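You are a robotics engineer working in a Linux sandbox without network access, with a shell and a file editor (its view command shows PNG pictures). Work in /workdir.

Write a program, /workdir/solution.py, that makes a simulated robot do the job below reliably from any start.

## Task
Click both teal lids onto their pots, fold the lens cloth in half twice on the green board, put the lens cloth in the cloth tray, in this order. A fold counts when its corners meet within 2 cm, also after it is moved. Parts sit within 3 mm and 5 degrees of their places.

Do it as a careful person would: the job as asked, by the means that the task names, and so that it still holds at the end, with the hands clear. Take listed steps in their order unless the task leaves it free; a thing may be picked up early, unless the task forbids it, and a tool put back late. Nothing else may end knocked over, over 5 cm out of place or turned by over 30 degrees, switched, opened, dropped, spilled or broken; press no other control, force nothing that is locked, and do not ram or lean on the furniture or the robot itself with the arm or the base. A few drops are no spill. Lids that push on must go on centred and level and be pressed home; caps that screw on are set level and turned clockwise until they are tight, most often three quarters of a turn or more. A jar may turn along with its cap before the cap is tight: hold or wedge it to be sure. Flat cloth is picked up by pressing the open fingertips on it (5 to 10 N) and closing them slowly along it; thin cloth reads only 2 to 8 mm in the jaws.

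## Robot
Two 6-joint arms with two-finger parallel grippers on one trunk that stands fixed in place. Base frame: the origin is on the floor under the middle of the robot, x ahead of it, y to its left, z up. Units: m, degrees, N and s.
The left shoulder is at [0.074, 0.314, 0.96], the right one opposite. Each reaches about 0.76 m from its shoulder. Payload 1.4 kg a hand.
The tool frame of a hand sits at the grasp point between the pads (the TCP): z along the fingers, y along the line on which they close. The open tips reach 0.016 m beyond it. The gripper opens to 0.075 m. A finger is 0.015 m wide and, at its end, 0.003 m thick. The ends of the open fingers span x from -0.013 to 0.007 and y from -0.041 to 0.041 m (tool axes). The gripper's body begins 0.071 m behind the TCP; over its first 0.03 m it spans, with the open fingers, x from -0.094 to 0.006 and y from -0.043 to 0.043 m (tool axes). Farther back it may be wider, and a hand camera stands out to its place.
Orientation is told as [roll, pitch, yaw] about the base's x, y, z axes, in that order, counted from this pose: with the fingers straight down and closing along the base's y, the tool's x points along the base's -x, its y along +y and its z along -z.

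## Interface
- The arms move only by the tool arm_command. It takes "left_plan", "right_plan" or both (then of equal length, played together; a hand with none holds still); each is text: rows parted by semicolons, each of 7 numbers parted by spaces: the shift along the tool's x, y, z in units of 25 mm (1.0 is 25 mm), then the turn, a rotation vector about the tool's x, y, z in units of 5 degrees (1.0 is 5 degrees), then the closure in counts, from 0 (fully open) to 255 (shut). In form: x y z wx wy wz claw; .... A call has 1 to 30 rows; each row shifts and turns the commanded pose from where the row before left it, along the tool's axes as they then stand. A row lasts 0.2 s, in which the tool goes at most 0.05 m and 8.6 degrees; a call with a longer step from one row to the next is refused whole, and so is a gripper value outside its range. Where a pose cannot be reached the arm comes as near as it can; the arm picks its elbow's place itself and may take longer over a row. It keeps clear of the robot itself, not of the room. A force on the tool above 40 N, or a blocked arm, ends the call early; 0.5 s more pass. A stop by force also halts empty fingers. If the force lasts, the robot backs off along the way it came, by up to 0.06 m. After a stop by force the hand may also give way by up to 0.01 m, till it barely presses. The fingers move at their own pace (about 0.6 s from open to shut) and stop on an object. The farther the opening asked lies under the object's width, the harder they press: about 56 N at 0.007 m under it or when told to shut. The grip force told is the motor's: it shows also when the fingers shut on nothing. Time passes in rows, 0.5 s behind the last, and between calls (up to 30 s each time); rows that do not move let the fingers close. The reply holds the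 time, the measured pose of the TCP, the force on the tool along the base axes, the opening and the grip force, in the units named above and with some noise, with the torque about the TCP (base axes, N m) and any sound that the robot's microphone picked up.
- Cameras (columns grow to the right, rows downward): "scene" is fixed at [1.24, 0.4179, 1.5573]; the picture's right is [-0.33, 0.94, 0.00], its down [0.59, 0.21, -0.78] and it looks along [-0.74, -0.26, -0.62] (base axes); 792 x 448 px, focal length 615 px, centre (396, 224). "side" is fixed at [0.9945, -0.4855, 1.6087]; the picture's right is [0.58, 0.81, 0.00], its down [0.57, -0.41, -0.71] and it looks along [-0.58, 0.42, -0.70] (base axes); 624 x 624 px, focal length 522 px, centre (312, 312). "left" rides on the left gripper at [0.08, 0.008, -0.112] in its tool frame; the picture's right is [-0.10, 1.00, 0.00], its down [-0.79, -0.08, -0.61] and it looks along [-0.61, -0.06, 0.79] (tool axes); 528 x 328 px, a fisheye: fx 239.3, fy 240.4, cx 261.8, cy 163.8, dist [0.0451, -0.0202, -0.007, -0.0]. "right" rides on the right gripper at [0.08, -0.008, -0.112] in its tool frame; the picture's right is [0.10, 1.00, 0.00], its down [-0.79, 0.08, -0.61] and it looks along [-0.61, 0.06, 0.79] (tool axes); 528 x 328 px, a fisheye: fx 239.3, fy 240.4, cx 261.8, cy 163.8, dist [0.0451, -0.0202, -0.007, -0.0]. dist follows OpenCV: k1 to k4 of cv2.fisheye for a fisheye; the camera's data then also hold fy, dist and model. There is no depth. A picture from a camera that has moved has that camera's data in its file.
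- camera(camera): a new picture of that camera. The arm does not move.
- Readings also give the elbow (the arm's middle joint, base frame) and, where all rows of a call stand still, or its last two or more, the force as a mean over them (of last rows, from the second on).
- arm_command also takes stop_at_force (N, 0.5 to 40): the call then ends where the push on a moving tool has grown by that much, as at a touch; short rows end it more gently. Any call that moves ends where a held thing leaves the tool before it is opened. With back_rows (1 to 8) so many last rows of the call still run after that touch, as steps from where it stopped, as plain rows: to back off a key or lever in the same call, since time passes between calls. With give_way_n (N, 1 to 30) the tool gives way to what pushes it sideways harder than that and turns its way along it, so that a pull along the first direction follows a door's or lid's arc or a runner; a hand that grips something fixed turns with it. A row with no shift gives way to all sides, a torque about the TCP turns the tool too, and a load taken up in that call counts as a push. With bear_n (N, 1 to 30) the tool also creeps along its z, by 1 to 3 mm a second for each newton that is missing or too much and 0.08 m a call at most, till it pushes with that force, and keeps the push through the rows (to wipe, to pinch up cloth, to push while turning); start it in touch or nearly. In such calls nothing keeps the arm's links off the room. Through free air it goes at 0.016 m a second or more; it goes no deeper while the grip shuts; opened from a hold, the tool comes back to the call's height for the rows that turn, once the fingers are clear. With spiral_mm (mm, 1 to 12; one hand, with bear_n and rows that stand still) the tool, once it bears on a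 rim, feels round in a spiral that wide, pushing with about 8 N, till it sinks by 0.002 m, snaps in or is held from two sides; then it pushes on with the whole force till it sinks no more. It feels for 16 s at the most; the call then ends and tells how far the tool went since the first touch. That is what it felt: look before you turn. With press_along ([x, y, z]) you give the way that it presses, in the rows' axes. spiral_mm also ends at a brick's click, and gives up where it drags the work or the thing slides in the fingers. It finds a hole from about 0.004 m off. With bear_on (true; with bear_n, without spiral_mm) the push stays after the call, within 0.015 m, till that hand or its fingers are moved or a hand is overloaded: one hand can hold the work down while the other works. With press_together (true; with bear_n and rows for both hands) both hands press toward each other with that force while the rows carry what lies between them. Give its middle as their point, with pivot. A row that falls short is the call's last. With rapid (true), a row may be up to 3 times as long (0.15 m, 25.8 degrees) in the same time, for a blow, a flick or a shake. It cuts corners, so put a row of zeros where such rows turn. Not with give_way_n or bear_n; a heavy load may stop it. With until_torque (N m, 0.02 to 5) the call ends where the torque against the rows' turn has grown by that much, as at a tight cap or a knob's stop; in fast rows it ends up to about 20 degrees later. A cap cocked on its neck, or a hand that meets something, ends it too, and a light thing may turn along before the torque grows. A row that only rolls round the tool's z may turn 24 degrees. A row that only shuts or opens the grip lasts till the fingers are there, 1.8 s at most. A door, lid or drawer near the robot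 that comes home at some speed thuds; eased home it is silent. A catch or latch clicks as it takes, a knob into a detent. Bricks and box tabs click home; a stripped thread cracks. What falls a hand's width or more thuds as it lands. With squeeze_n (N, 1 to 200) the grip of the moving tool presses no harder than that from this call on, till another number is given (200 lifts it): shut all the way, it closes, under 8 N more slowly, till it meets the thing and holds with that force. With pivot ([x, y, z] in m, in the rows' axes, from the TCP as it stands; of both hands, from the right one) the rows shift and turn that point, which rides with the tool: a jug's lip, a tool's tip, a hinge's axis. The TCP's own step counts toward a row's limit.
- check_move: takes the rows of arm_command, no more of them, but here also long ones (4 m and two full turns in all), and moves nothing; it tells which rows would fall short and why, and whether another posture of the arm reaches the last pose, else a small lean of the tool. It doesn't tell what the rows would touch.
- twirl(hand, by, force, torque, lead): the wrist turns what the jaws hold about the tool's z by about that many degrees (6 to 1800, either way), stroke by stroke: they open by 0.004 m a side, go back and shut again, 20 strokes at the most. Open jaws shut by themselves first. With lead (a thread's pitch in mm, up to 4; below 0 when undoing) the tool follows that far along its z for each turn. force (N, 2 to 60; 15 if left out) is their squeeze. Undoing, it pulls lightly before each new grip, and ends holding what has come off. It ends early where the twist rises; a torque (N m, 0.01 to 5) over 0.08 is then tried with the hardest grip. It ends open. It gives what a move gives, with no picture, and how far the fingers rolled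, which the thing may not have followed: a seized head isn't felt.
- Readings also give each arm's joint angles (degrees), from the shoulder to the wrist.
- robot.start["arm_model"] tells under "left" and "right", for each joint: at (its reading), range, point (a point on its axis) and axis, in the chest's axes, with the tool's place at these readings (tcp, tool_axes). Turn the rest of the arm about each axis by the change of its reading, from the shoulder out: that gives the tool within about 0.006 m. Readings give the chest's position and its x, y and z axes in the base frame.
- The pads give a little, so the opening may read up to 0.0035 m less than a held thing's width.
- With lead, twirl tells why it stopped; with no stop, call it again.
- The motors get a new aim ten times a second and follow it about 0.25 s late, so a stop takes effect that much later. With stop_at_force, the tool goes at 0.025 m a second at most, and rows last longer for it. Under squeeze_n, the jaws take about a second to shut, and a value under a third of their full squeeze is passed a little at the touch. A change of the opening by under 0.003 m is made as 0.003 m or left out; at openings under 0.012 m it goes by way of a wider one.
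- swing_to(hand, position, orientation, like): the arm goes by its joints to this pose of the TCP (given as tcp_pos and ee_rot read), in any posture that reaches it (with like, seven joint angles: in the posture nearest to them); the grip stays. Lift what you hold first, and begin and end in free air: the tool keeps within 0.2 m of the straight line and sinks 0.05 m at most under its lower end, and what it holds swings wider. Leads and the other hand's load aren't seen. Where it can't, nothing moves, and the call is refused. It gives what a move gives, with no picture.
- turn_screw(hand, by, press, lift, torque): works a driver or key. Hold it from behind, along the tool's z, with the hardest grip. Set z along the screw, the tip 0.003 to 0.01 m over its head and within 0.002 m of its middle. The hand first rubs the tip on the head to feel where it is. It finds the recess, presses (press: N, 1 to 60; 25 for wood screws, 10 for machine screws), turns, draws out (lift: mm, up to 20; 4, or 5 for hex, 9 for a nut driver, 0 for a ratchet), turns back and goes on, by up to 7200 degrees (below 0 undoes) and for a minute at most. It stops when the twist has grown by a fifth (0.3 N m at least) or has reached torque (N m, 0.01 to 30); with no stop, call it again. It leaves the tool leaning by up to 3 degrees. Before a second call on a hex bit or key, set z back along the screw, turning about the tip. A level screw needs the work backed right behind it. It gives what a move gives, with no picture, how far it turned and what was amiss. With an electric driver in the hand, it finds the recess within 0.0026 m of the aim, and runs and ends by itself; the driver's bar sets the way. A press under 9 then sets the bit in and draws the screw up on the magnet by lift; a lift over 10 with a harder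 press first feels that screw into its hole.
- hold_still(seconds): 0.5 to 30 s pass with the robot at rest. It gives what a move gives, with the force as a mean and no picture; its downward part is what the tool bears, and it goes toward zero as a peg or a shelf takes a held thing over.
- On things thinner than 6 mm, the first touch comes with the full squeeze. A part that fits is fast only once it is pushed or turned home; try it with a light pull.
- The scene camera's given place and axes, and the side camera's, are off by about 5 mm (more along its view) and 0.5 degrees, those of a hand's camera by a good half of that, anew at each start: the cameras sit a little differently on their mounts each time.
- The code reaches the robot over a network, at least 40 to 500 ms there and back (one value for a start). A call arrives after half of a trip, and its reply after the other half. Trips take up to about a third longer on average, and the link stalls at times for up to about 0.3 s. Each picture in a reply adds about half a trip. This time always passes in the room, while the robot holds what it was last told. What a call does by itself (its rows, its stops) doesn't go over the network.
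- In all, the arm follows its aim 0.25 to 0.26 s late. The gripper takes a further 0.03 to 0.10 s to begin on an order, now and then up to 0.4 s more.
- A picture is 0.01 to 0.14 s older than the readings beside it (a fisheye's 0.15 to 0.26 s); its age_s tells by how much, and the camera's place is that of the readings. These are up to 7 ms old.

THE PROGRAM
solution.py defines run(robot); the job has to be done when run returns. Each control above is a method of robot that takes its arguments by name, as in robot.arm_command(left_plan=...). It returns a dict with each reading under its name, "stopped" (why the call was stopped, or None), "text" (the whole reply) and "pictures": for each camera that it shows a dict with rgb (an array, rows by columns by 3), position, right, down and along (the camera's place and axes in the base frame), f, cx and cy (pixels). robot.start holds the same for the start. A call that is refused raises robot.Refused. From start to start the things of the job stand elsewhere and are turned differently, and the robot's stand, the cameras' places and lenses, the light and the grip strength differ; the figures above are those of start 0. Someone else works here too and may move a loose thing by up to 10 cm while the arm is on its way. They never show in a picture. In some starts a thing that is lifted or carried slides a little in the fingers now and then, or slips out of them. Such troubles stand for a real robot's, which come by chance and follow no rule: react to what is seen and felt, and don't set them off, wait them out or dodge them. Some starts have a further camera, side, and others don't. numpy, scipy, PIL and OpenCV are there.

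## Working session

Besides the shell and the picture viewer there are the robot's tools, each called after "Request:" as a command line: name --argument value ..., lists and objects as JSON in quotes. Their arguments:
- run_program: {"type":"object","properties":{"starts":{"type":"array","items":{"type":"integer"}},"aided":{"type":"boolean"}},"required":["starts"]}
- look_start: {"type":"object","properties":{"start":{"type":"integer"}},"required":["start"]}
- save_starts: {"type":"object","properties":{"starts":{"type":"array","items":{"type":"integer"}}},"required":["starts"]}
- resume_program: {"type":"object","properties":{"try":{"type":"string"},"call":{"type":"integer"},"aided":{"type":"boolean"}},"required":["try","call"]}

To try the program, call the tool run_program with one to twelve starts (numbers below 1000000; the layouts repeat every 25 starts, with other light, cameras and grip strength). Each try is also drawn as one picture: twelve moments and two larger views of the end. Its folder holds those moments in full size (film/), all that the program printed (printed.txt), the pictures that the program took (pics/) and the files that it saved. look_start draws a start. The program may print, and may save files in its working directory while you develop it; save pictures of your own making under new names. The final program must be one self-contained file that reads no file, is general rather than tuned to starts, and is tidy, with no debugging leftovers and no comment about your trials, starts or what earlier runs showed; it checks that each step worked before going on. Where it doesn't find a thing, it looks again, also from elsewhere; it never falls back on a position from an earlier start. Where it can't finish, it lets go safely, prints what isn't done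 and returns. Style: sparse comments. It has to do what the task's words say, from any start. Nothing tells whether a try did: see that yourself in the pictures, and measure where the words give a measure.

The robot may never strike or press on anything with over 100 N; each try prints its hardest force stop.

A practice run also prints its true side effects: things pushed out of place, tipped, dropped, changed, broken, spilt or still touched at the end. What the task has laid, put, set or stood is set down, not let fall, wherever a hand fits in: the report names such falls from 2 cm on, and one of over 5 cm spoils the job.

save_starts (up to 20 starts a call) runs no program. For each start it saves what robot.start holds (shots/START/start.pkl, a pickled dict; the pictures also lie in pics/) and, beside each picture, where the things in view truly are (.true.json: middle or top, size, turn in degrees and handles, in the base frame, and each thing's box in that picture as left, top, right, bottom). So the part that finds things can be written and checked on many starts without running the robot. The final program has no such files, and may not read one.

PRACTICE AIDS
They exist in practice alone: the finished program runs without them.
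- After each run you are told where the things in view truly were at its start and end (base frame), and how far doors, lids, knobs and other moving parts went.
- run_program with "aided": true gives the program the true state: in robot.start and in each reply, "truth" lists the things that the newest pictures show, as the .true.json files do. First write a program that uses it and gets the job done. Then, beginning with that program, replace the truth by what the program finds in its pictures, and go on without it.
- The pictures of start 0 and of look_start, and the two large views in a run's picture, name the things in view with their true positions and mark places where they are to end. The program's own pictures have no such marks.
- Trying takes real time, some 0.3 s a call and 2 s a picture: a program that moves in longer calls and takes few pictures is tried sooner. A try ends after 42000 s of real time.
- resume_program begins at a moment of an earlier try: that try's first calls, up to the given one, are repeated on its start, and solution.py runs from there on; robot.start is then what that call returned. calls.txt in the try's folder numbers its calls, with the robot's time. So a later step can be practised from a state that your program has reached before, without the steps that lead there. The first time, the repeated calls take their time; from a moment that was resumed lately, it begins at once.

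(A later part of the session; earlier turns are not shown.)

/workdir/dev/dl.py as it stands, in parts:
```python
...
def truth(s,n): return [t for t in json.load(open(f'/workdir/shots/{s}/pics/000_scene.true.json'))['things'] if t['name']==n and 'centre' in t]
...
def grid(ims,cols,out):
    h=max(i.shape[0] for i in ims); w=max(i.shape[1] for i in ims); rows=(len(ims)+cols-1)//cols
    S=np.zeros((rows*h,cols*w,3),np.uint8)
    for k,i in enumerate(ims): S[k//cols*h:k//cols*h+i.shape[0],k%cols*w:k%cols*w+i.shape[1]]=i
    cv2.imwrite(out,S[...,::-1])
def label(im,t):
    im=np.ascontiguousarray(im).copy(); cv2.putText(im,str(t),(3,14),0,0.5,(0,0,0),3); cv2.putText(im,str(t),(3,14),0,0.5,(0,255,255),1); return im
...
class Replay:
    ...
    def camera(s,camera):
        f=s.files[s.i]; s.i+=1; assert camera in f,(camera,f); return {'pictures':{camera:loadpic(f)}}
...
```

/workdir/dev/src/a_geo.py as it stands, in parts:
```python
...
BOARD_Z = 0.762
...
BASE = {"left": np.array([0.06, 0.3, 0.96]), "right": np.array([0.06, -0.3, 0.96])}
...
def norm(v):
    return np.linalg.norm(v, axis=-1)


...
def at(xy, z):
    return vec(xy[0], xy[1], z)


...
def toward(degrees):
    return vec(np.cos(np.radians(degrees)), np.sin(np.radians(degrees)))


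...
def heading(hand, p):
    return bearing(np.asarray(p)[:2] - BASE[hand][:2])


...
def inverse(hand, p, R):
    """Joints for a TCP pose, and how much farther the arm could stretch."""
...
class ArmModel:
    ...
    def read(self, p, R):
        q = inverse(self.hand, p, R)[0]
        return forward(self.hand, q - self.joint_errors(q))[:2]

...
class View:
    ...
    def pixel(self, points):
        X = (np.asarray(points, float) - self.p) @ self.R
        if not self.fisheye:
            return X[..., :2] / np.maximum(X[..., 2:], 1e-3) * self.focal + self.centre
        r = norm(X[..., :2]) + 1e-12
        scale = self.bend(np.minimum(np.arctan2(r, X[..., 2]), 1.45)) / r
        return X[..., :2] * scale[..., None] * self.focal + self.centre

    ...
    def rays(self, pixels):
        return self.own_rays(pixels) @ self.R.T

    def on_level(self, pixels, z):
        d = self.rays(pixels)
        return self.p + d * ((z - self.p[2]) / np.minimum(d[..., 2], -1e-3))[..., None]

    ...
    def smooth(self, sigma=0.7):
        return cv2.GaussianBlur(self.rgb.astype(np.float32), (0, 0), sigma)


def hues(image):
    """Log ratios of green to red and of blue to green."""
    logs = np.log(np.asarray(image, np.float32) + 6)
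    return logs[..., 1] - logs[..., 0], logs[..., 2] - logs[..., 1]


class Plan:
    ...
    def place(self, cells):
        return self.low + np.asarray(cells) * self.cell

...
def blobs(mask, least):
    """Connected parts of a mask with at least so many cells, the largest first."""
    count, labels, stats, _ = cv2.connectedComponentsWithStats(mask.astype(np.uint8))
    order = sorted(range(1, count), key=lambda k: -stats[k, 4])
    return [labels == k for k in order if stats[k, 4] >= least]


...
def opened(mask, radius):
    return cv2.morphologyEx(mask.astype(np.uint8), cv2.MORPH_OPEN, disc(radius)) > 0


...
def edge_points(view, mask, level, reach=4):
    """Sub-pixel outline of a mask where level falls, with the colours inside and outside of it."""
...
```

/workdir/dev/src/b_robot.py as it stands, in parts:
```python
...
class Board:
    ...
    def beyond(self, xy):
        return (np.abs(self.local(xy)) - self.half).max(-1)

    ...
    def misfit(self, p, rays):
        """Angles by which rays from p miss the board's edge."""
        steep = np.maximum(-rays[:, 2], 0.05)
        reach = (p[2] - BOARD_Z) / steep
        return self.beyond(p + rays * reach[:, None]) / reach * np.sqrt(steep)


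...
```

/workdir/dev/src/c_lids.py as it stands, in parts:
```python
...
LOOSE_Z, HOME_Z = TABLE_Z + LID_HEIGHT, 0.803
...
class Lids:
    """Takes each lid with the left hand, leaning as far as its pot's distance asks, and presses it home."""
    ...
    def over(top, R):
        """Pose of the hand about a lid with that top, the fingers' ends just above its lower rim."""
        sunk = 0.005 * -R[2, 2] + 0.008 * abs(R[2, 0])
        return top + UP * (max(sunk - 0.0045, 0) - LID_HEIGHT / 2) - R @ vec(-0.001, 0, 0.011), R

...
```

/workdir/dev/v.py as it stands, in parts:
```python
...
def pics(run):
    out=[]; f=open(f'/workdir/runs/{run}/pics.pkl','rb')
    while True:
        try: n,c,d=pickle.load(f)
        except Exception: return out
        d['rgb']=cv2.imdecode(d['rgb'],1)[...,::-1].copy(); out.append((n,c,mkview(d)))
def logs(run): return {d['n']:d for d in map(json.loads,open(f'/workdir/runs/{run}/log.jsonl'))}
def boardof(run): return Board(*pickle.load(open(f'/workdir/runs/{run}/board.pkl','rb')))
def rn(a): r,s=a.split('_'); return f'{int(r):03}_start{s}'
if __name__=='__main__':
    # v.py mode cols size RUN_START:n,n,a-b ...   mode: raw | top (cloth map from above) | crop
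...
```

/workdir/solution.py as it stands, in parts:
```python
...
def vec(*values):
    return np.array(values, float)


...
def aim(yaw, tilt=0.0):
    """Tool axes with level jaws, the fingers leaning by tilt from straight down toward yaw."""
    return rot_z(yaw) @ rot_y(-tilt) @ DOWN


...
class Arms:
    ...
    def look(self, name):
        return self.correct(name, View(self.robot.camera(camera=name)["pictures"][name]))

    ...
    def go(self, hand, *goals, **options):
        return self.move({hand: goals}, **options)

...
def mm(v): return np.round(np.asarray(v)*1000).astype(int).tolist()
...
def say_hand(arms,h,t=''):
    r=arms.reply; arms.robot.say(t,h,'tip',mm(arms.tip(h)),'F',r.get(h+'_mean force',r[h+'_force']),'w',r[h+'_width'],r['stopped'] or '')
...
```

```bash
cd /workdir/dev; python3 - <<'E'
exec(open('v.py').read().split("if __name__")[0])
import glob
for run in sorted(os.path.basename(g) for g in glob.glob('../runs/082_*')):
    L=logs(run); d=[L[n]['time']-L[n-1]['time'] for n in L if n>1 and L[n]['call']=='camera' and 'time' in L[n] and 'time' in L[n-1]]
    print(run,np.round(np.median(d),2) if d else None)
L=logs('082_start2')
for n in (11,12,13,27,28,42,43,79,80): print(n,{k:v for k,v in L[n].items() if k.startswith('left') or k in('time','call','args','stopped')})
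E
cat ../runs/082_start2/calls.txt | head -20
```

```text
082_start0 None
082_start10 None
082_start12 None
082_start15 None
082_start17 None
082_start2 None
082_start20 None
082_start21 None
082_start24 None
082_start3 None
082_start4 None
082_start7 None
11 {'stopped': None, 'time': 13.7, 'left_tcp_pos': [0.4423, 0.3558, 0.867], 'left_ee_rot': [-4.1, -21.6, 29.3], 'left_force': [-0.2, -0.6, -0.1], 'left_moment': [-0.02, -0.02, 0.01], 'left_width': 0.0511, 'left_finger_force': 32.3, 'left_joint angles': [-9.0, 19.0, 0.0, 109.0, 30.4, 93.5, 18.9], 'left_elbow': [0.1649, 0.3159, 1.21], "left joints allow a turn about the tool's z of": [140.0, -100.0], 'call': 'arm_command', 'args': {'left_plan': 6}}
12 {'stopped': None, 'time': 16.0, 'left_tcp_pos': [0.6133, 0.3187, 0.8971], 'left_ee_rot': [-3.5, -23.7, 7.0], 'left_force': [-4.9, -0.7, -0.6], 'left_mean force': [-3.68, -0.37, -1.16], 'left_moment': [0.0, -0.06, 0.0], 'left_width': 0.0511, 'left_finger_force': 33.3, 'left_joint angles': [-2.8, 59.7, 0.0, 34.7, 61.8, 88.3, 3.9], 'left_elbow': [0.3079, 0.312, 1.0931], "left joints allow a turn about the tool's z of": [120.0, -110.0], 'call': 'arm_command', 'args': {'left_plan': 8}}
13 {'stopped': None, 'call': 'camera', 'args': {'camera': 'left'}}
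27 {'stopped': None, 'time': 36.7, 'left_tcp_pos': [0.6133, 0.3212, 0.8975], 'left_ee_rot': [-3.7, -23.6, 7.7], 'left_force': [-5.0, -0.1, -0.9], 'left_mean force': [-3.69, -0.26, -0.67], 'left_moment': [0.0, -0.03, 0.03], 'left_width': 0.0511, 'left_finger_force': 33.8, 'left_joint angles': [-3.1, 59.8, 0.0, 34.3, 62.1, 88.2, 4.3], 'left_elbow': [0.3081, 0.313, 1.093], "left joints allow a turn about the tool's z of": [120.0, -110.0], 'call': 'arm_command', 'args': {'left_plan': 8}}
28 {'stopped': None, 'call': 'camera', 'args': {'camera': 'left'}}
42 {'stopped': None, 'time': 57.5, 'left_tcp_pos': [0.611, 0.3212, 0.8853], 'left_ee_rot': [-3.6, -22.8, 7.3], 'left_force': [-3.2, 0.2, -2.0], 'left_mean force': [-3.43, -0.01, -1.3], 'left_moment': [0.01, -0.08, 0.01], 'left_width': 0.0511, 'left_finger_force': 33.3, 'left_joint angles': [-3.1, 59.6, 0.0, 37.3, 60.1, 88.1, 3.8], 'left_elbow': [0.307, 0.3129, 1.0939], "left joints allow a turn about the tool's z of": [120.0, -110.0], 'call': 'arm_command', 'args': {'left_plan': 8}}
43 {'stopped': None, 'call': 'camera', 'args': {'camera': 'left'}}
79 {'stopped': None, 'time': 105.1, 'left_tcp_pos': [0.6105, 0.3193, 0.893], 'left_ee_rot': [-4.1, -23.4, 7.5], 'left_force': [-4.9, 0.0, 0.3], 'left_mean force': [-3.54, -0.47, -0.69], 'left_moment': [-0.02, 0.0, -0.02], 'left_width': 0.0504, 'left_finger_force': 32.4, 'left_joint angles': [-3.0, 58.3, 0.0, 38.3, 59.8, 87.6, 4.1], 'left_elbow': [0.304, 0.313, 1.099], "left joints allow a turn about the tool's z of": [120.0, -110.0], 'call': 'arm_command', 'args': {'left_plan': 8}}
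80 {'stopped': None, 'call': 'camera', 'args': {'camera': 'left'}}
1 2.5 s arm_command
2 3.4 s arm_command
3 3.6 s camera
4 6.2 s arm_command
5 6.3 s camera
6 7.8 s arm_command
7 8.0 s camera
8 9.1 s arm_command
9 10.3 s arm_command
10 11.8 s arm_command
11 13.7 s arm_command
12 16.0 s arm_command
13 16.2 s camera
14 19.9 s arm_command
15 21.0 s arm_command
16 22.2 s arm_command
17 24.1 s arm_command
18 24.3 s camera
19 26.9 s arm_command
20 27.0 s camera
```

```bash
cd /workdir/dev; cat > src/e_t.py <<'E'
def wobble(arms,cl):
    for p,tilt in (((.612,.32,.897),23),((.60,.32,.88),20),((.55,.32,.88),20)):
        arms.go('left',(vec(.44,.35,.87),aim(25,20)))
        arms.go('left',(vec(*p),aim(5,tilt)),step=.03,rest=2)
        for w in (0,0,.5,1,2):
            if w: arms.reply=arms.robot.hold_still(seconds=w)
            r=arms.robot.r.camera(camera='left')['pictures']['left']; v=arms.look('left'); say_hand(arms,'left',f"{w} age {r.get('age_s')} {arms.reply['left_joint angles']} {mm(v.told[0])}")
E
./x 'wobble(arms,cl)' e_t.py; tail -3 ../solution.py
```

```text
built
def run(robot):
    global LIMIT
    arms,board=begin(robot); cl=Cloth(arms,board); wobble(arms,cl)
```

Request:
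run_program --starts '[2,24]' --aided true

```text
start 2: the program ran to its end; ended at 39 s after 46 calls; force stops 0; side effects: none; picture: runs/083_start2/film.png
truly, at the start (base frame, m): lens pad holder middle [0.572, 0.31, 0.774], turned 7.0 degrees; teal lid middle [0.448, 0.355, 0.756], turned -97.0 degrees; teal lid middle [0.429, 0.282, 0.756], turned -96.0 degrees; lens cloth middle [0.476, -0.309, 0.769], its own corners [[0.568, -0.243, 0.757], [0.55, -0.348, 0.751], [0.53, -0.355, 0.769], [0.346, -0.274, 0.753]], 29% lying open; green board top [0.541, 0.052, 0.762], turned -89.0 degrees; cloth tray top [0.47, 0.565, 0.754], turned -73.0 degrees; cloth tray middle [0.47, 0.565, 0.76], turned -73.0 degrees; green board middle [0.541, 0.052, 0.756], turned -89.0 degrees
truly, at the end (base frame, m): lens pad holder middle [0.572, 0.31, 0.774], turned 7.0 degrees; teal lid middle [0.448, 0.355, 0.756], turned -97.0 degrees; teal lid middle [0.429, 0.282, 0.756], turned -96.0 degrees; lens cloth middle [0.476, -0.309, 0.769], its own corners [[0.568, -0.243, 0.757], [0.55, -0.348, 0.751], [0.53, -0.355, 0.769], [0.346, -0.274, 0.753]], 29% lying open; green board top [0.541, 0.052, 0.762], turned -89.0 degrees; cloth tray top [0.47, 0.565, 0.754], turned -73.0 degrees; cloth tray middle [0.47, 0.565, 0.76], turned -73.0 degrees; green board middle [0.541, 0.052, 0.756], turned -89.0 degrees; antistatic bag middle [0.38, -0.56, 0.761], turned -100.0 degrees; grey instrument box middle [0.215, -0.725, 0.845], turned -86.0 degrees; antistatic bag middle [0.55, -0.535, 0.77], turned -78.0 degrees; memory chip middle [0.654, 0.694, 0.757], turned -90.0 degrees; stubby power driver middle [0.493, -0.675, 0.772], turned -28.0 degrees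; cordless keyboard middle [0.845, 0.025, 0.764], turned -92.0 degrees; chip tray middle [0.67, 0.72, 0.753], turned -90.0 degrees; memory chip middle [0.686, 0.72, 0.757], turned -90.0 degrees

start 24: the program ran to its end; ended at 35 s after 46 calls; force stops 0; side effects: none; picture: runs/083_start24/film.png
truly, at the start (base frame, m): lens pad holder middle [0.57, 0.094, 0.774], turned 37.0 degrees; teal lid middle [0.449, 0.153, 0.756], turned -80.0 degrees; teal lid middle [0.442, 0.064, 0.756], turned -69.0 degrees; lens cloth middle [0.465, -0.514, 0.769], its own corners [[0.581, -0.49, 0.755], [0.527, -0.573, 0.752], [0.473, -0.557, 0.779], [0.388, -0.417, 0.751]], 30% lying open; green board top [0.526, -0.183, 0.762], turned -90.0 degrees; cloth tray top [0.461, 0.348, 0.754], turned -83.0 degrees; cloth tray middle [0.461, 0.348, 0.76], turned -83.0 degrees; green board middle [0.526, -0.183, 0.756], turned -90.0 degrees; memory chip middle [0.654, 0.494, 0.757], turned -90.0 degrees; microchip middle [0.654, 0.546, 0.757], turned -90.0 degrees
truly, at the end (base frame, m): lens pad holder middle [0.57, 0.094, 0.774], turned 37.0 degrees; teal lid middle [0.449, 0.153, 0.756], turned -80.0 degrees; teal lid middle [0.442, 0.064, 0.756], turned -69.0 degrees; lens cloth middle [0.465, -0.514, 0.769], its own corners [[0.581, -0.49, 0.755], [0.527, -0.573, 0.752], [0.473, -0.557, 0.779], [0.388, -0.417, 0.751]], 30% lying open; green board top [0.526, -0.183, 0.762], turned -90.0 degrees; cloth tray top [0.461, 0.348, 0.754], turned -83.0 degrees; cloth tray middle [0.461, 0.348, 0.76], turned -83.0 degrees; memory chip middle [0.654, 0.494, 0.757], turned -90.0 degrees; chip tray middle [0.67, 0.52, 0.753], turned -90.0 degrees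; memory chip middle [0.686, 0.52, 0.757], turned -90.0 degrees; microchip middle [0.654, 0.546, 0.757], turned -90.0 degrees; power resistor middle [0.63, 0.655, 0.758], turned -84.0 degrees; power resistor middle [0.68, 0.655, 0.758], turned -90.0 degrees; green board middle [0.526, -0.183, 0.756], turned -90.0 degrees; test cradle middle [0.85, 0.62, 0.758], turned -90.0 degrees
```

```bash
cd /workdir/dev; python3 - <<'E'
exec(open('v.py').read().split("if __name__")[0])
for run in ('083_start2','083_start24'):
    print(open(f'../runs/{run}/notes.txt').read())
    P=pics(run); g=[cv2.cvtColor(v.rgb,cv2.COLOR_RGB2GRAY).astype(np.float32)[10:170,100:430] for n,c,v in P]
    for k in range(0,15,5): print([np.round(cv2.phaseCorrelate(g[k+4],g[k+j])[0],1).tolist() for j in range(4)])
E
```

```text
[4] t7 0 age 0.176 [-2.9, 59.3, 0.0, 33.8, 60.2, 89.4, 7.0] [500, 314, 970] left tip [620, 322, 888] F [-3.64, -0.1, -0.74] w 0.0749 
[5] t7 0 age 0.192 [-2.9, 59.3, 0.0, 33.8, 60.2, 89.4, 7.0] [501, 314, 972] left tip [620, 322, 888] F [-3.64, -0.1, -0.74] w 0.0749 
[7] t9 0.5 age 0.186 [-2.9, 59.3, 0.0, 33.3, 60.3, 89.4, 7.0] [501, 314, 972] left tip [621, 322, 891] F [-4.65, -0.09, -0.83] w 0.0749 
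[9] t11 1 age 0.169 [-2.9, 59.4, 0.0, 33.2, 60.3, 89.4, 7.0] [501, 314, 972] left tip [621, 322, 891] F [-4.34, -0.27, -1.03] w 0.0749 
[11] t14 2 age 0.161 [-2.9, 59.4, 0.0, 33.2, 60.3, 89.4, 7.0] [502, 314, 972] left tip [621, 322, 891] F [-4.17, -0.16, -0.87] w 0.0749 
[14] t19 0 age 0.185 [-3.2, 60.6, 0.0, 36.8, 60.1, 89.2, 6.9] [495, 316, 952] left tip [607, 324, 861] F [-3.88, -0.26, -0.61] w 0.0749 
[15] t19 0 age 0.167 [-3.2, 60.6, 0.0, 36.8, 60.1, 89.2, 6.9] [495, 316, 952] left tip [607, 324, 861] F [-3.88, -0.26, -0.61] w 0.0749 
[17] t21 0.5 age 0.171 [-3.2, 60.6, 0.0, 36.3, 60.1, 89.2, 6.9] [495, 316, 952] left tip [609, 324, 863] F [-3.25, -0.21, -0.88] w 0.0749 
[19] t24 1 age 0.165 [-3.2, 60.6, 0.0, 36.2, 60.1, 89.2, 6.9] [495, 316, 953] left tip [609, 324, 864] F [-2.85, -0.13, -0.67] w 0.0749 
[21] t27 2 age 0.18 [-3.2, 60.6, 0.0, 36.2, 60.1, 89.2, 6.9] [495, 316, 953] left tip [610, 324, 864] F [-2.84, -0.12, -0.7] w 0.0749 
[24] t31 0 age 0.171 [-3.5, 41.3, 0.0, 70.5, 44.5, 89.0, 6.9] [441, 315, 955] left tip [556, 324, 868] F [-2.31, -0.18, -0.19] w 0.0749 
[25] t31 0 age 0.177 [-3.5, 41.3, 0.0, 70.5, 44.5, 89.0, 6.9] [441, 315, 955] left tip [556, 324, 868] F [-2.31, -0.18, -0.19] w 0.0749 
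[27] t33 0.5 age 0.171 [-3.5, 41.3, 0.0, 70.5, 44.5, 89.0, 6.9] [441, 315, 955] left tip [556, 324, 868] F [-1.65, -0.11, -0.19] w 0.0749 
[29] t35 1 age 0.164 [-3.5, 41.3, 0.0, 70.4, 44.5, 89.0, 6.9] [441, 315, 955] left tip [556, 324, 868] F [-1.72, 0.05, -0.49] w 0.0749 
[31] t39 2 age 0.166 [-3.5, 41.3, 0.0, 70.4, 44.5, 89.0, 6.9] [441, 315, 955] left tip [556, 324, 868] F [-1.61, -0.04, -0.24] w 0.0749 

[[0.2, 0.0], [-0.1, 0.2], [-0.1, 0.1], [-0.1, 0.1]]
[[-0.1, -0.1], [-0.1, 0.4], [-0.1, 0.3], [-0.1, 0.2]]
[[-0.2, 0.2], [-0.2, 0.2], [-0.1, 0.1], [-0.1, 0.1]]
[4] t6 0 age 0.154 [-2.3, 63.1, 0.0, 32.3, 67.4, 92.4, -3.5] [484, 336, 961] left tip [616, 323, 869] F [1.56, 0.25, 0.37] w 0.075 
[5] t6 0 age 0.169 [-2.3, 63.1, 0.0, 32.3, 67.4, 92.4, -3.5] [485, 336, 961] left tip [616, 323, 869] F [1.56, 0.25, 0.37] w 0.075 
[7] t8 0.5 age 0.176 [-2.3, 62.4, 0.0, 32.8, 66.7, 92.4, -3.5] [485, 336, 960] left tip [618, 323, 874] F [4.33, 0.38, 0.84] w 0.075 
[9] t10 1 age 0.163 [-2.3, 62.4, 0.0, 32.8, 66.7, 92.4, -3.5] [485, 336, 960] left tip [618, 323, 874] F [3.97, 0.29, 0.45] w 0.075 
[11] t13 2 age 0.177 [-2.3, 62.3, 0.0, 32.8, 66.7, 92.4, -3.5] [485, 336, 960] left tip [618, 323, 874] F [4.12, 0.18, 0.51] w 0.075 
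[14] t17 0 age 0.17 [-2.4, 62.8, 0.0, 35.2, 68.0, 92.3, -2.9] [477, 335, 950] left tip [602, 323, 856] F [0.03, 0.23, 0.01] w 0.075 
[15] t17 0 age 0.162 [-2.4, 62.8, 0.0, 35.2, 68.0, 92.3, -2.9] [477, 335, 950] left tip [602, 323, 856] F [0.03, 0.23, 0.01] w 0.075 
[17] t19 0.5 age 0.169 [-2.4, 62.8, 0.0, 35.8, 67.3, 92.3, -2.9] [476, 335, 949] left tip [604, 323, 854] F [4.74, 0.13, 0.18] w 0.075 
[19] t21 1 age 0.179 [-2.4, 62.7, 0.0, 35.8, 67.3, 92.3, -2.9] [476, 335, 949] left tip [603, 323, 854] F [4.67, 0.24, 0.29] w 0.075 
[21] t24 2 age 0.16 [-2.4, 62.7, 0.0, 35.8, 67.3, 92.3, -2.9] [476, 335, 949] left tip [603, 323, 854] F [4.4, 0.22, 0.12] w 0.075 
[24] t27 0 age 0.17 [-2.9, 43.1, 0.0, 69.2, 51.8, 92.3, -3.2] [425, 336, 958] left tip [556, 325, 868] F [-1.63, 0.05, -0.39] w 0.075 
[25] t27 0 age 0.152 [-2.9, 43.1, 0.0, 69.2, 51.8, 92.3, -3.2] [425, 336, 958] left tip [556, 325, 868] F [-1.63, 0.05, -0.39] w 0.075 
[27] t29 0.5 age 0.169 [-2.8, 43.1, 0.0, 69.2, 51.8, 92.3, -3.2] [425, 336, 958] left tip [556, 325, 868] F [-1.26, 0.07, -0.08] w 0.075 
[29] t31 1 age 0.179 [-2.8, 43.1, 0.0, 69.1, 51.8, 92.3, -3.2] [425, 336, 958] left tip [556, 325, 868] F [-1.2, -0.08, -0.06] w 0.075 
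[31] t34 2 age 0.16 [-2.8, 43.1, 0.0, 69.1, 51.8, 92.3, -3.3] [425, 336, 958] left tip [556, 325, 868] F [-1.17, 0.15, -0.01] w 0.075 

[[0.2, -0.1], [0.1, 0.1], [-0.1, -0.0], [-0.1, 0.0]]
[[-0.1, 0.0], [-0.1, 0.1], [-0.1, 0.1], [-0.0, 0.0]]
[[-0.1, 0.1], [-0.1, 0.1], [-0.1, 0.1], [-0.1, 0.0]]
```

```bash
cd /workdir/dev; cat > t28.py <<'E'
exec(open('v.py').read().split("if __name__")[0])
ims=[]
for a in sys.argv[1:]:
    run,ns=a.split(':'); run=rn(run); B=boardof(run); P=pics(run); L=logs(run)
    for t in ns.split(','):
        n,c,v=[p for p in P if p[0]<=int(t)][-1]; im=v.rgb.copy()
        k=np.linspace(-1,1,30); o=np.ones(30)
        pts=B.place(np.r_[np.c_[k,o],np.c_[k,-o],np.c_[o,k],np.c_[-o,k]]*B.half)
        for p in v.pixel(np.c_[pts,np.full(len(pts),BOARD_Z)]): cv2.circle(im,tuple(np.round(p).astype(int).tolist()),1,(255,0,0),-1)
        ims.append(label(im,f'{run} {n}'))
grid(ims,min(3,len(ims)),'s1.png')
E
python3 t28.py 83_2:11,21,31 82_2:13,80,43 83_24:11,21,31
```

```text
(no output)
```

View /workdir/dev/s1.png

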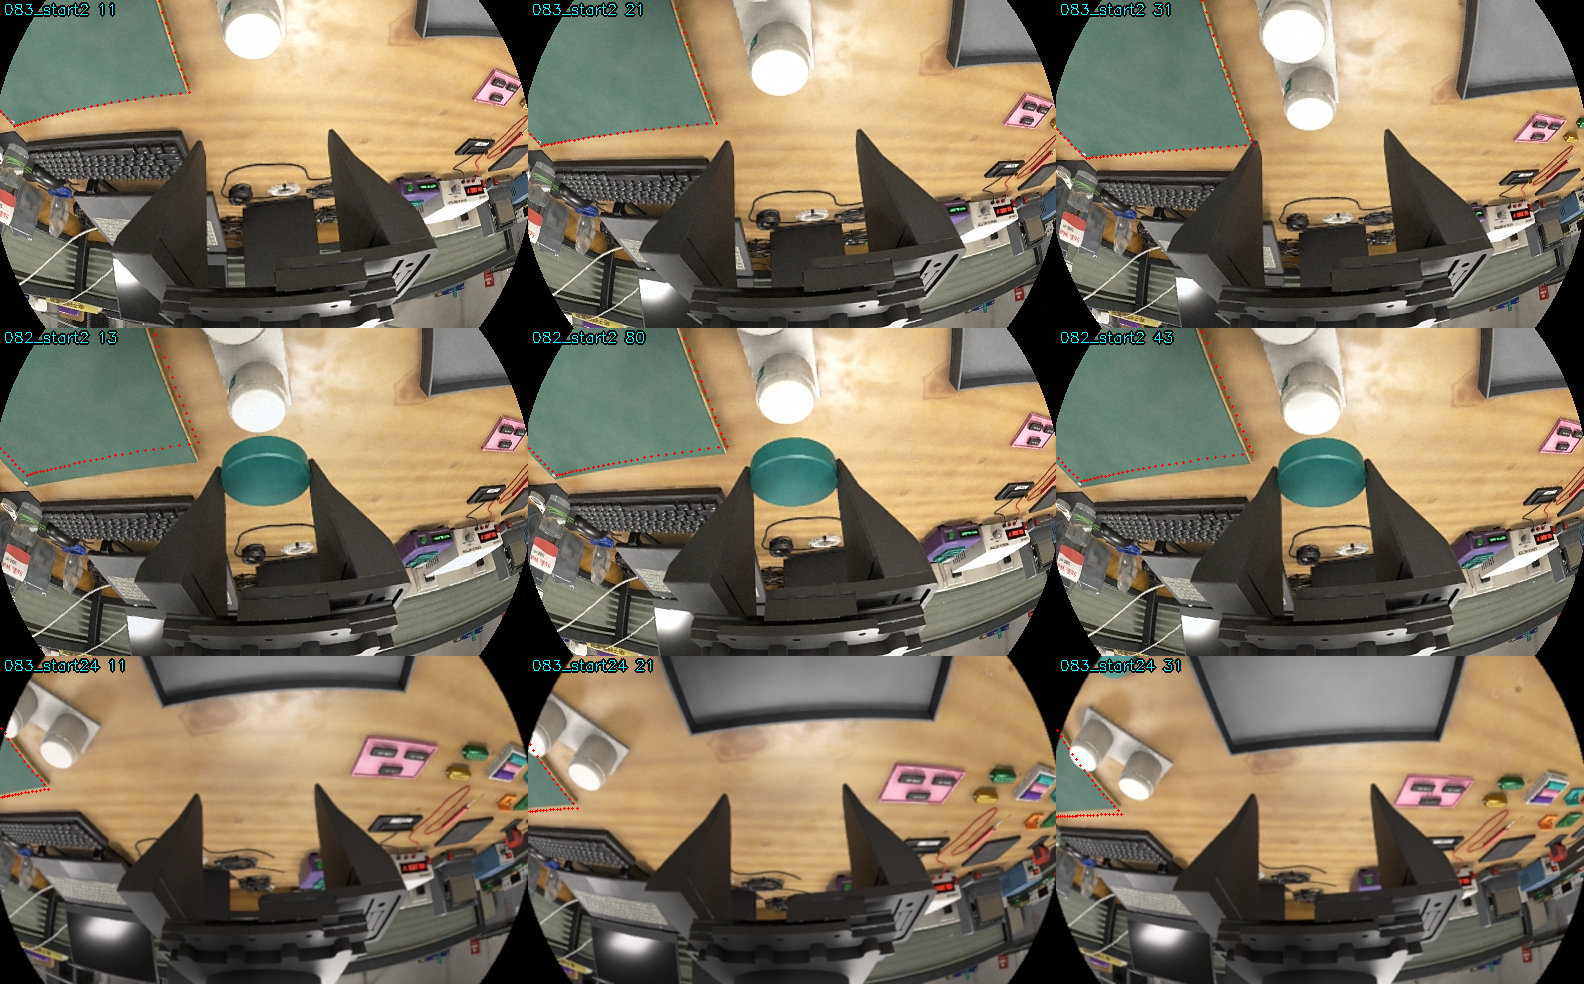

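```bash
cd /workdir/dev; python3 - <<'E'
import glob,numpy as np
for f in sorted(glob.glob('../runs/082_*/calls.txt')):
    L=[l.split() for l in open(f)]; d=[float(b[1])-float(a[1]) for a,b in zip(L,L[1:]) if b[3]=='camera']
    print(f,np.round(np.mean(d),2))
E
cat > src/e_t.py <<'E'
def wobble(arms,cl):
    for rest in (2,0,4):
      for p,tilt in (((.612,.32,.897),23),((.60,.1,.88),25),((.55,.32,.88),20)):
        arms.go('left',(vec(.44,.35,.87),aim(25,20)))
        arms.go('left',(vec(*p),aim(5,tilt)),step=.03,rest=rest)
        for w in (0,0,0,1):
            if w: arms.reply=arms.robot.hold_still(seconds=w)
            v=arms.look('left'); say_hand(arms,'left',f"{rest} {w} {arms.reply['left_joint angles']} {mm(v.told[0])}")
E
./x 'wobble(arms,cl)' e_t.py
```

```text
../runs/082_start0/calls.txt 0.19
../runs/082_start10/calls.txt 0.1
../runs/082_start12/calls.txt 0.23
../runs/082_start15/calls.txt 0.14
../runs/082_start17/calls.txt 0.35
../runs/082_start2/calls.txt 0.2
../runs/082_start20/calls.txt 0.1
../runs/082_start21/calls.txt 0.21
../runs/082_start24/calls.txt 0.14
../runs/082_start3/calls.txt 0.32
../runs/082_start4/calls.txt 0.1
../runs/082_start7/calls.txt 0.12
built
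```

Request:
run_program --starts '[2,24]' --aided true

```text
start 2: the program ran to its end; ended at 68 s after 64 calls; force stops 0; side effects: none; picture: runs/084_start2/film.png
truly, at the start (base frame, m): lens pad holder middle [0.572, 0.31, 0.774], turned 7.0 degrees; teal lid middle [0.448, 0.355, 0.756], turned -97.0 degrees; teal lid middle [0.429, 0.282, 0.756], turned -96.0 degrees; lens cloth middle [0.476, -0.309, 0.769], its own corners [[0.568, -0.243, 0.757], [0.55, -0.348, 0.751], [0.53, -0.355, 0.769], [0.346, -0.274, 0.753]], 29% lying open; green board top [0.541, 0.052, 0.762], turned -89.0 degrees; cloth tray top [0.47, 0.565, 0.754], turned -73.0 degrees; cloth tray middle [0.47, 0.565, 0.76], turned -73.0 degrees; green board middle [0.541, 0.052, 0.756], turned -89.0 degrees
truly, at the end (base frame, m): lens pad holder middle [0.572, 0.31, 0.774], turned 7.0 degrees; teal lid middle [0.448, 0.355, 0.756], turned -97.0 degrees; teal lid middle [0.429, 0.282, 0.756], turned -96.0 degrees; lens cloth middle [0.476, -0.309, 0.769], its own corners [[0.568, -0.243, 0.757], [0.55, -0.348, 0.751], [0.53, -0.355, 0.769], [0.346, -0.274, 0.753]], 29% lying open; green board top [0.541, 0.052, 0.762], turned -89.0 degrees; cloth tray top [0.47, 0.565, 0.754], turned -73.0 degrees; cloth tray middle [0.47, 0.565, 0.76], turned -73.0 degrees; green board middle [0.541, 0.052, 0.756], turned -89.0 degrees; antistatic bag middle [0.38, -0.56, 0.761], turned -100.0 degrees; grey instrument box middle [0.215, -0.725, 0.845], turned -86.0 degrees; antistatic bag middle [0.55, -0.535, 0.77], turned -78.0 degrees; memory chip middle [0.654, 0.694, 0.757], turned -90.0 degrees; stubby power driver middle [0.493, -0.675, 0.772], turned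 -28.0 degrees; cordless keyboard middle [0.845, 0.025, 0.764], turned -92.0 degrees; chip tray middle [0.67, 0.72, 0.753], turned -90.0 degrees; memory chip middle [0.686, 0.72, 0.757], turned -90.0 degrees

start 24: the program ran to its end; ended at 62 s after 64 calls; force stops 0; side effects: none; picture: runs/084_start24/film.png
truly, at the start (base frame, m): lens pad holder middle [0.57, 0.094, 0.774], turned 37.0 degrees; teal lid middle [0.449, 0.153, 0.756], turned -80.0 degrees; teal lid middle [0.442, 0.064, 0.756], turned -69.0 degrees; lens cloth middle [0.465, -0.514, 0.769], its own corners [[0.581, -0.49, 0.755], [0.527, -0.573, 0.752], [0.473, -0.557, 0.779], [0.388, -0.417, 0.751]], 30% lying open; green board top [0.526, -0.183, 0.762], turned -90.0 degrees; cloth tray top [0.461, 0.348, 0.754], turned -83.0 degrees; cloth tray middle [0.461, 0.348, 0.76], turned -83.0 degrees; green board middle [0.526, -0.183, 0.756], turned -90.0 degrees; memory chip middle [0.654, 0.494, 0.757], turned -90.0 degrees; microchip middle [0.654, 0.546, 0.757], turned -90.0 degrees
truly, at the end (base frame, m): lens pad holder middle [0.57, 0.094, 0.774], turned 37.0 degrees; teal lid middle [0.449, 0.153, 0.756], turned -80.0 degrees; teal lid middle [0.442, 0.064, 0.756], turned -69.0 degrees; lens cloth middle [0.465, -0.514, 0.769], its own corners [[0.581, -0.49, 0.755], [0.527, -0.573, 0.752], [0.473, -0.557, 0.779], [0.388, -0.417, 0.751]], 30% lying open; green board top [0.526, -0.183, 0.762], turned -90.0 degrees; cloth tray top [0.461, 0.348, 0.754], turned -83.0 degrees; cloth tray middle [0.461, 0.348, 0.76], turned -83.0 degrees; memory chip middle [0.654, 0.494, 0.757], turned -90.0 degrees; chip tray middle [0.67, 0.52, 0.753], turned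 -90.0 degrees; memory chip middle [0.686, 0.52, 0.757], turned -90.0 degrees; microchip middle [0.654, 0.546, 0.757], turned -90.0 degrees; power resistor middle [0.63, 0.655, 0.758], turned -84.0 degrees; power resistor middle [0.68, 0.655, 0.758], turned -90.0 degrees; green board middle [0.526, -0.183, 0.756], turned -90.0 degrees; test cradle middle [0.85, 0.62, 0.758], turned -90.0 degrees
```

```bash
cd /workdir/dev; cat > t29.py <<'E'
exec(open('v.py').read().split("if __name__")[0])
def edge_err(v,B):
    image=v.smooth(); P=[]
    for part in blobs(opened(hues(image)[0]>0.06,1),500)[:3]:
        pts,i,o=edge_points(v,part,image[...,1]-image[...,0]); P.append(pts[(hues(i)[0]>.1)&(hues(o)[0]<-.09)&(hues(o)[1]>2.6*hues(o)[0]-.1)][::4])
    if not P: return None
    pix=np.concatenate(P); pix=pix[np.abs(B.beyond(v.on_level(pix,BOARD_Z)))<.06]
    return round(float(np.quantile(np.abs(B.misfit(v.p,v.rays(pix))*240),.7)),1) if len(pix)>20 else None
if __name__=='__main__':
  for run in sys.argv[1:]:
    run=rn(run); P=pics(run); B=boardof(run); L=logs(run)
    for k in range(0,len(P),4): print(run,P[k][0],[edge_err(v,B) for n,c,v in P[k:k+4]],[mm(v.told[0]-P[k+3][2].told[0]) for n,c,v in P[k:k+3]],L[P[k][0]-1]['left_joint angles'],L[P[k+3][0]-1]['left_joint angles'])
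E
python3 t29.py 84_2 84_24
```

```text
084_start2 4 [10.6, 5.5, 2.7, 2.8] [[-1, 0, -2], [0, 0, 0], [0, 0, 0]] [-3.0, 58.6, 0.0, 35.3, 59.2, 89.4, 7.3] [-3.0, 58.7, 0.0, 34.8, 59.2, 89.4, 7.3]
084_start2 11 [8.5, 11.3, 8.6, 8.3] [[13, -5, 17], [14, -5, 26], [11, -4, 20]] [20.3, 69.7, 0.0, 19.1, 64.5, 98.5, 28.2] [20.4, 69.1, 0.0, 25.4, 65.2, 98.5, 28.2]
084_start2 18 [2.1, 2.1, 2.1, 2.0] [[0, 0, 0], [0, 0, 0], [0, 0, 0]] [-3.4, 42.0, 0.0, 71.1, 44.8, 88.7, 6.6] [-3.4, 42.0, 0.0, 71.1, 44.8, 88.7, 6.6]
084_start2 25 [22.7, 22.2, 9.8, 2.9] [[3, 1, 1], [1, 0, 2], [-2, 0, -3]] [-3.2, 60.8, 0.0, 31.0, 60.8, 89.3, 7.1] [-3.0, 60.6, 0.0, 31.6, 61.2, 89.4, 7.0]
084_start2 32 [6.0, 5.5, 8.2, 8.2] [[13, -5, 24], [14, -5, 24], [13, -5, 23]] [20.4, 69.2, 0.0, 19.0, 65.0, 98.3, 28.5] [20.6, 69.1, 0.0, 25.0, 65.8, 98.3, 28.5]
084_start2 39 [2.2, 2.2, 2.2, 2.2] [[0, 0, 0], [0, 0, 0], [0, 0, 0]] [-3.3, 41.9, 0.0, 71.0, 45.0, 88.8, 7.0] [-3.3, 41.8, 0.0, 71.0, 45.0, 88.8, 7.0]
084_start2 46 [3.7, 2.8, 2.9, 2.7] [[0, 0, 0], [0, 0, 0], [0, 0, 0]] [-3.1, 58.9, 0.0, 35.9, 59.9, 89.3, 7.0] [-3.1, 58.9, 0.0, 35.4, 59.9, 89.3, 7.0]
084_start2 53 [7.4, 5.4, 3.7, 5.8] [[-2, 1, -2], [-1, 1, -1], [-1, 1, -1]] [20.4, 65.4, 0.0, 25.7, 61.2, 98.5, 28.3] [20.4, 65.7, 0.0, 25.2, 61.9, 98.5, 28.3]
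084_start2 60 [2.0, 2.1, 2.0, 2.0] [[0, 0, 0], [0, 0, 0], [0, 0, 0]] [-3.3, 42.0, 0.0, 71.7, 44.8, 88.7, 6.9] [-3.3, 42.0, 0.0, 71.7, 44.8, 88.7, 6.9]
084_start24 4 [None, None, None, None] [[-2, 0, 0], [1, 0, 2], [1, 0, 1]] [-2.4, 63.3, 0.0, 31.5, 68.2, 92.3, -3.4] [-2.4, 62.5, 0.0, 31.5, 67.5, 92.3, -3.4]
084_start24 11 [33.3, 39.3, 44.0, 36.7] [[-1, 0, 2], [-2, 1, -2], [-2, 1, -7]] [20.5, 70.0, 0.0, 19.1, 72.6, 101.9, 17.8] [20.5, 71.8, 0.0, 17.1, 73.7, 101.8, 17.7]
084_start24 18 [2.8, 4.3, 4.6, 5.0] [[0, 0, 0], [0, 0, 0], [0, 0, 0]] [-2.9, 44.2, 0.0, 68.5, 52.2, 91.6, -3.8] [-2.9, 44.1, 0.0, 68.9, 52.2, 91.6, -3.8]
084_start24 25 [None, None, None, None] [[-3, 0, 0], [-2, 0, -4], [-2, 0, 1]] [-2.4, 63.0, 0.0, 31.4, 68.4, 92.3, -3.4] [-2.4, 63.3, 0.0, 31.1, 67.8, 92.3, -3.4]
084_start24 32 [32.9, 37.6, 45.8, 35.1] [[-4, 0, 2], [-3, 0, -3], [-4, 1, -10]] [20.3, 70.0, 0.0, 17.4, 72.8, 102.2, 17.7] [20.4, 71.5, 0.0, 16.1, 73.0, 102.2, 17.7]
084_start24 39 [8.7, 7.5, 4.4, 4.8] [[-2, 0, -1], [-2, 0, -2], [-2, 0, -1]] [-2.8, 43.5, 0.0, 69.2, 52.0, 91.7, -3.8] [-2.8, 43.5, 0.0, 69.4, 52.0, 91.8, -3.8]
084_start24 46 [None, None, None, None] [[-1, 0, 2], [1, 0, 2], [1, 0, 2]] [-2.5, 64.8, 0.0, 29.3, 69.5, 92.2, -3.7] [-2.5, 64.0, 0.0, 29.8, 68.6, 92.2, -3.7]
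084_start24 53 [33.5, 39.9, 47.1, 26.6] [[-2, 1, 7], [-2, 1, 1], [-3, 1, -4]] [20.7, 72.1, 0.0, 15.9, 74.3, 101.2, 17.9] [20.8, 73.8, 0.0, 14.8, 74.3, 101.3, 17.9]
084_start24 60 [4.8, 4.9, 4.8, 4.9] [[0, 0, 0], [0, 0, 0], [0, 0, 0]] [-2.7, 44.6, 0.0, 66.8, 52.8, 92.0, -3.7] [-2.7, 44.6, 0.0, 66.8, 52.8, 92.0, -3.7]
```

```bash
cd /workdir/dev; cat > t27.py <<'E'
import os; os.environ['MODS']='a_geo b_robot c_lids d_see f_cloth'
exec(open('dl.py').read())
for s in range(25):
    h=truth(s,'lens pad holder')[0]; c=np.array(h['centre'][:2]); w=toward(h['yaw']); out=f'{s:2}'
    pot=max((c+.04*w,c-.04*w),key=lambda p:norm(p-BASE['left'][:2]))
    for m in (9,15,20):
        out+=f" {next((t for t in range(0,60,2) if all(inverse('left',*Lids.over(at(pot,z),aim(heading('left',pot),t)))[1]*1000>m for z in (HOME_Z,HOME_Z+.075))),99)}"
    print(out,mm(norm(pot-BASE['left'][:2])),h['size'])
E
python3 t27.py
```

```text
 0 10 12 14 498 [0.14, 0.06, 0.048]
 1 24 24 26 557 [0.14, 0.06, 0.048]
 2 22 24 24 552 [0.14, 0.06, 0.048]
 3 0 2 2 451 [0.14, 0.06, 0.048]
 4 6 8 10 480 [0.14, 0.06, 0.048]
 5 0 0 0 432 [0.14, 0.06, 0.048]
 6 20 22 22 540 [0.14, 0.06, 0.048]
 7 24 26 26 561 [0.14, 0.06, 0.048]
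 8 14 14 16 510 [0.14, 0.06, 0.048]
 9 16 18 18 522 [0.14, 0.06, 0.048]
10 6 8 8 479 [0.14, 0.06, 0.048]
11 26 26 28 565 [0.14, 0.06, 0.048]
12 14 16 16 512 [0.14, 0.06, 0.048]
13 26 26 28 565 [0.14, 0.06, 0.048]
14 0 2 2 453 [0.14, 0.06, 0.048]
15 32 32 34 595 [0.14, 0.06, 0.048]
16 6 8 8 477 [0.14, 0.06, 0.048]
17 36 38 38 616 [0.14, 0.06, 0.048]
18 6 8 10 480 [0.14, 0.06, 0.048]
19 2 4 6 463 [0.14, 0.06, 0.048]
20 12 14 14 505 [0.14, 0.06, 0.048]
21 30 32 32 586 [0.14, 0.06, 0.048]
22 22 22 24 546 [0.14, 0.06, 0.048]
23 4 4 6 466 [0.14, 0.06, 0.048]
24 26 28 30 572 [0.14, 0.06, 0.048]
```

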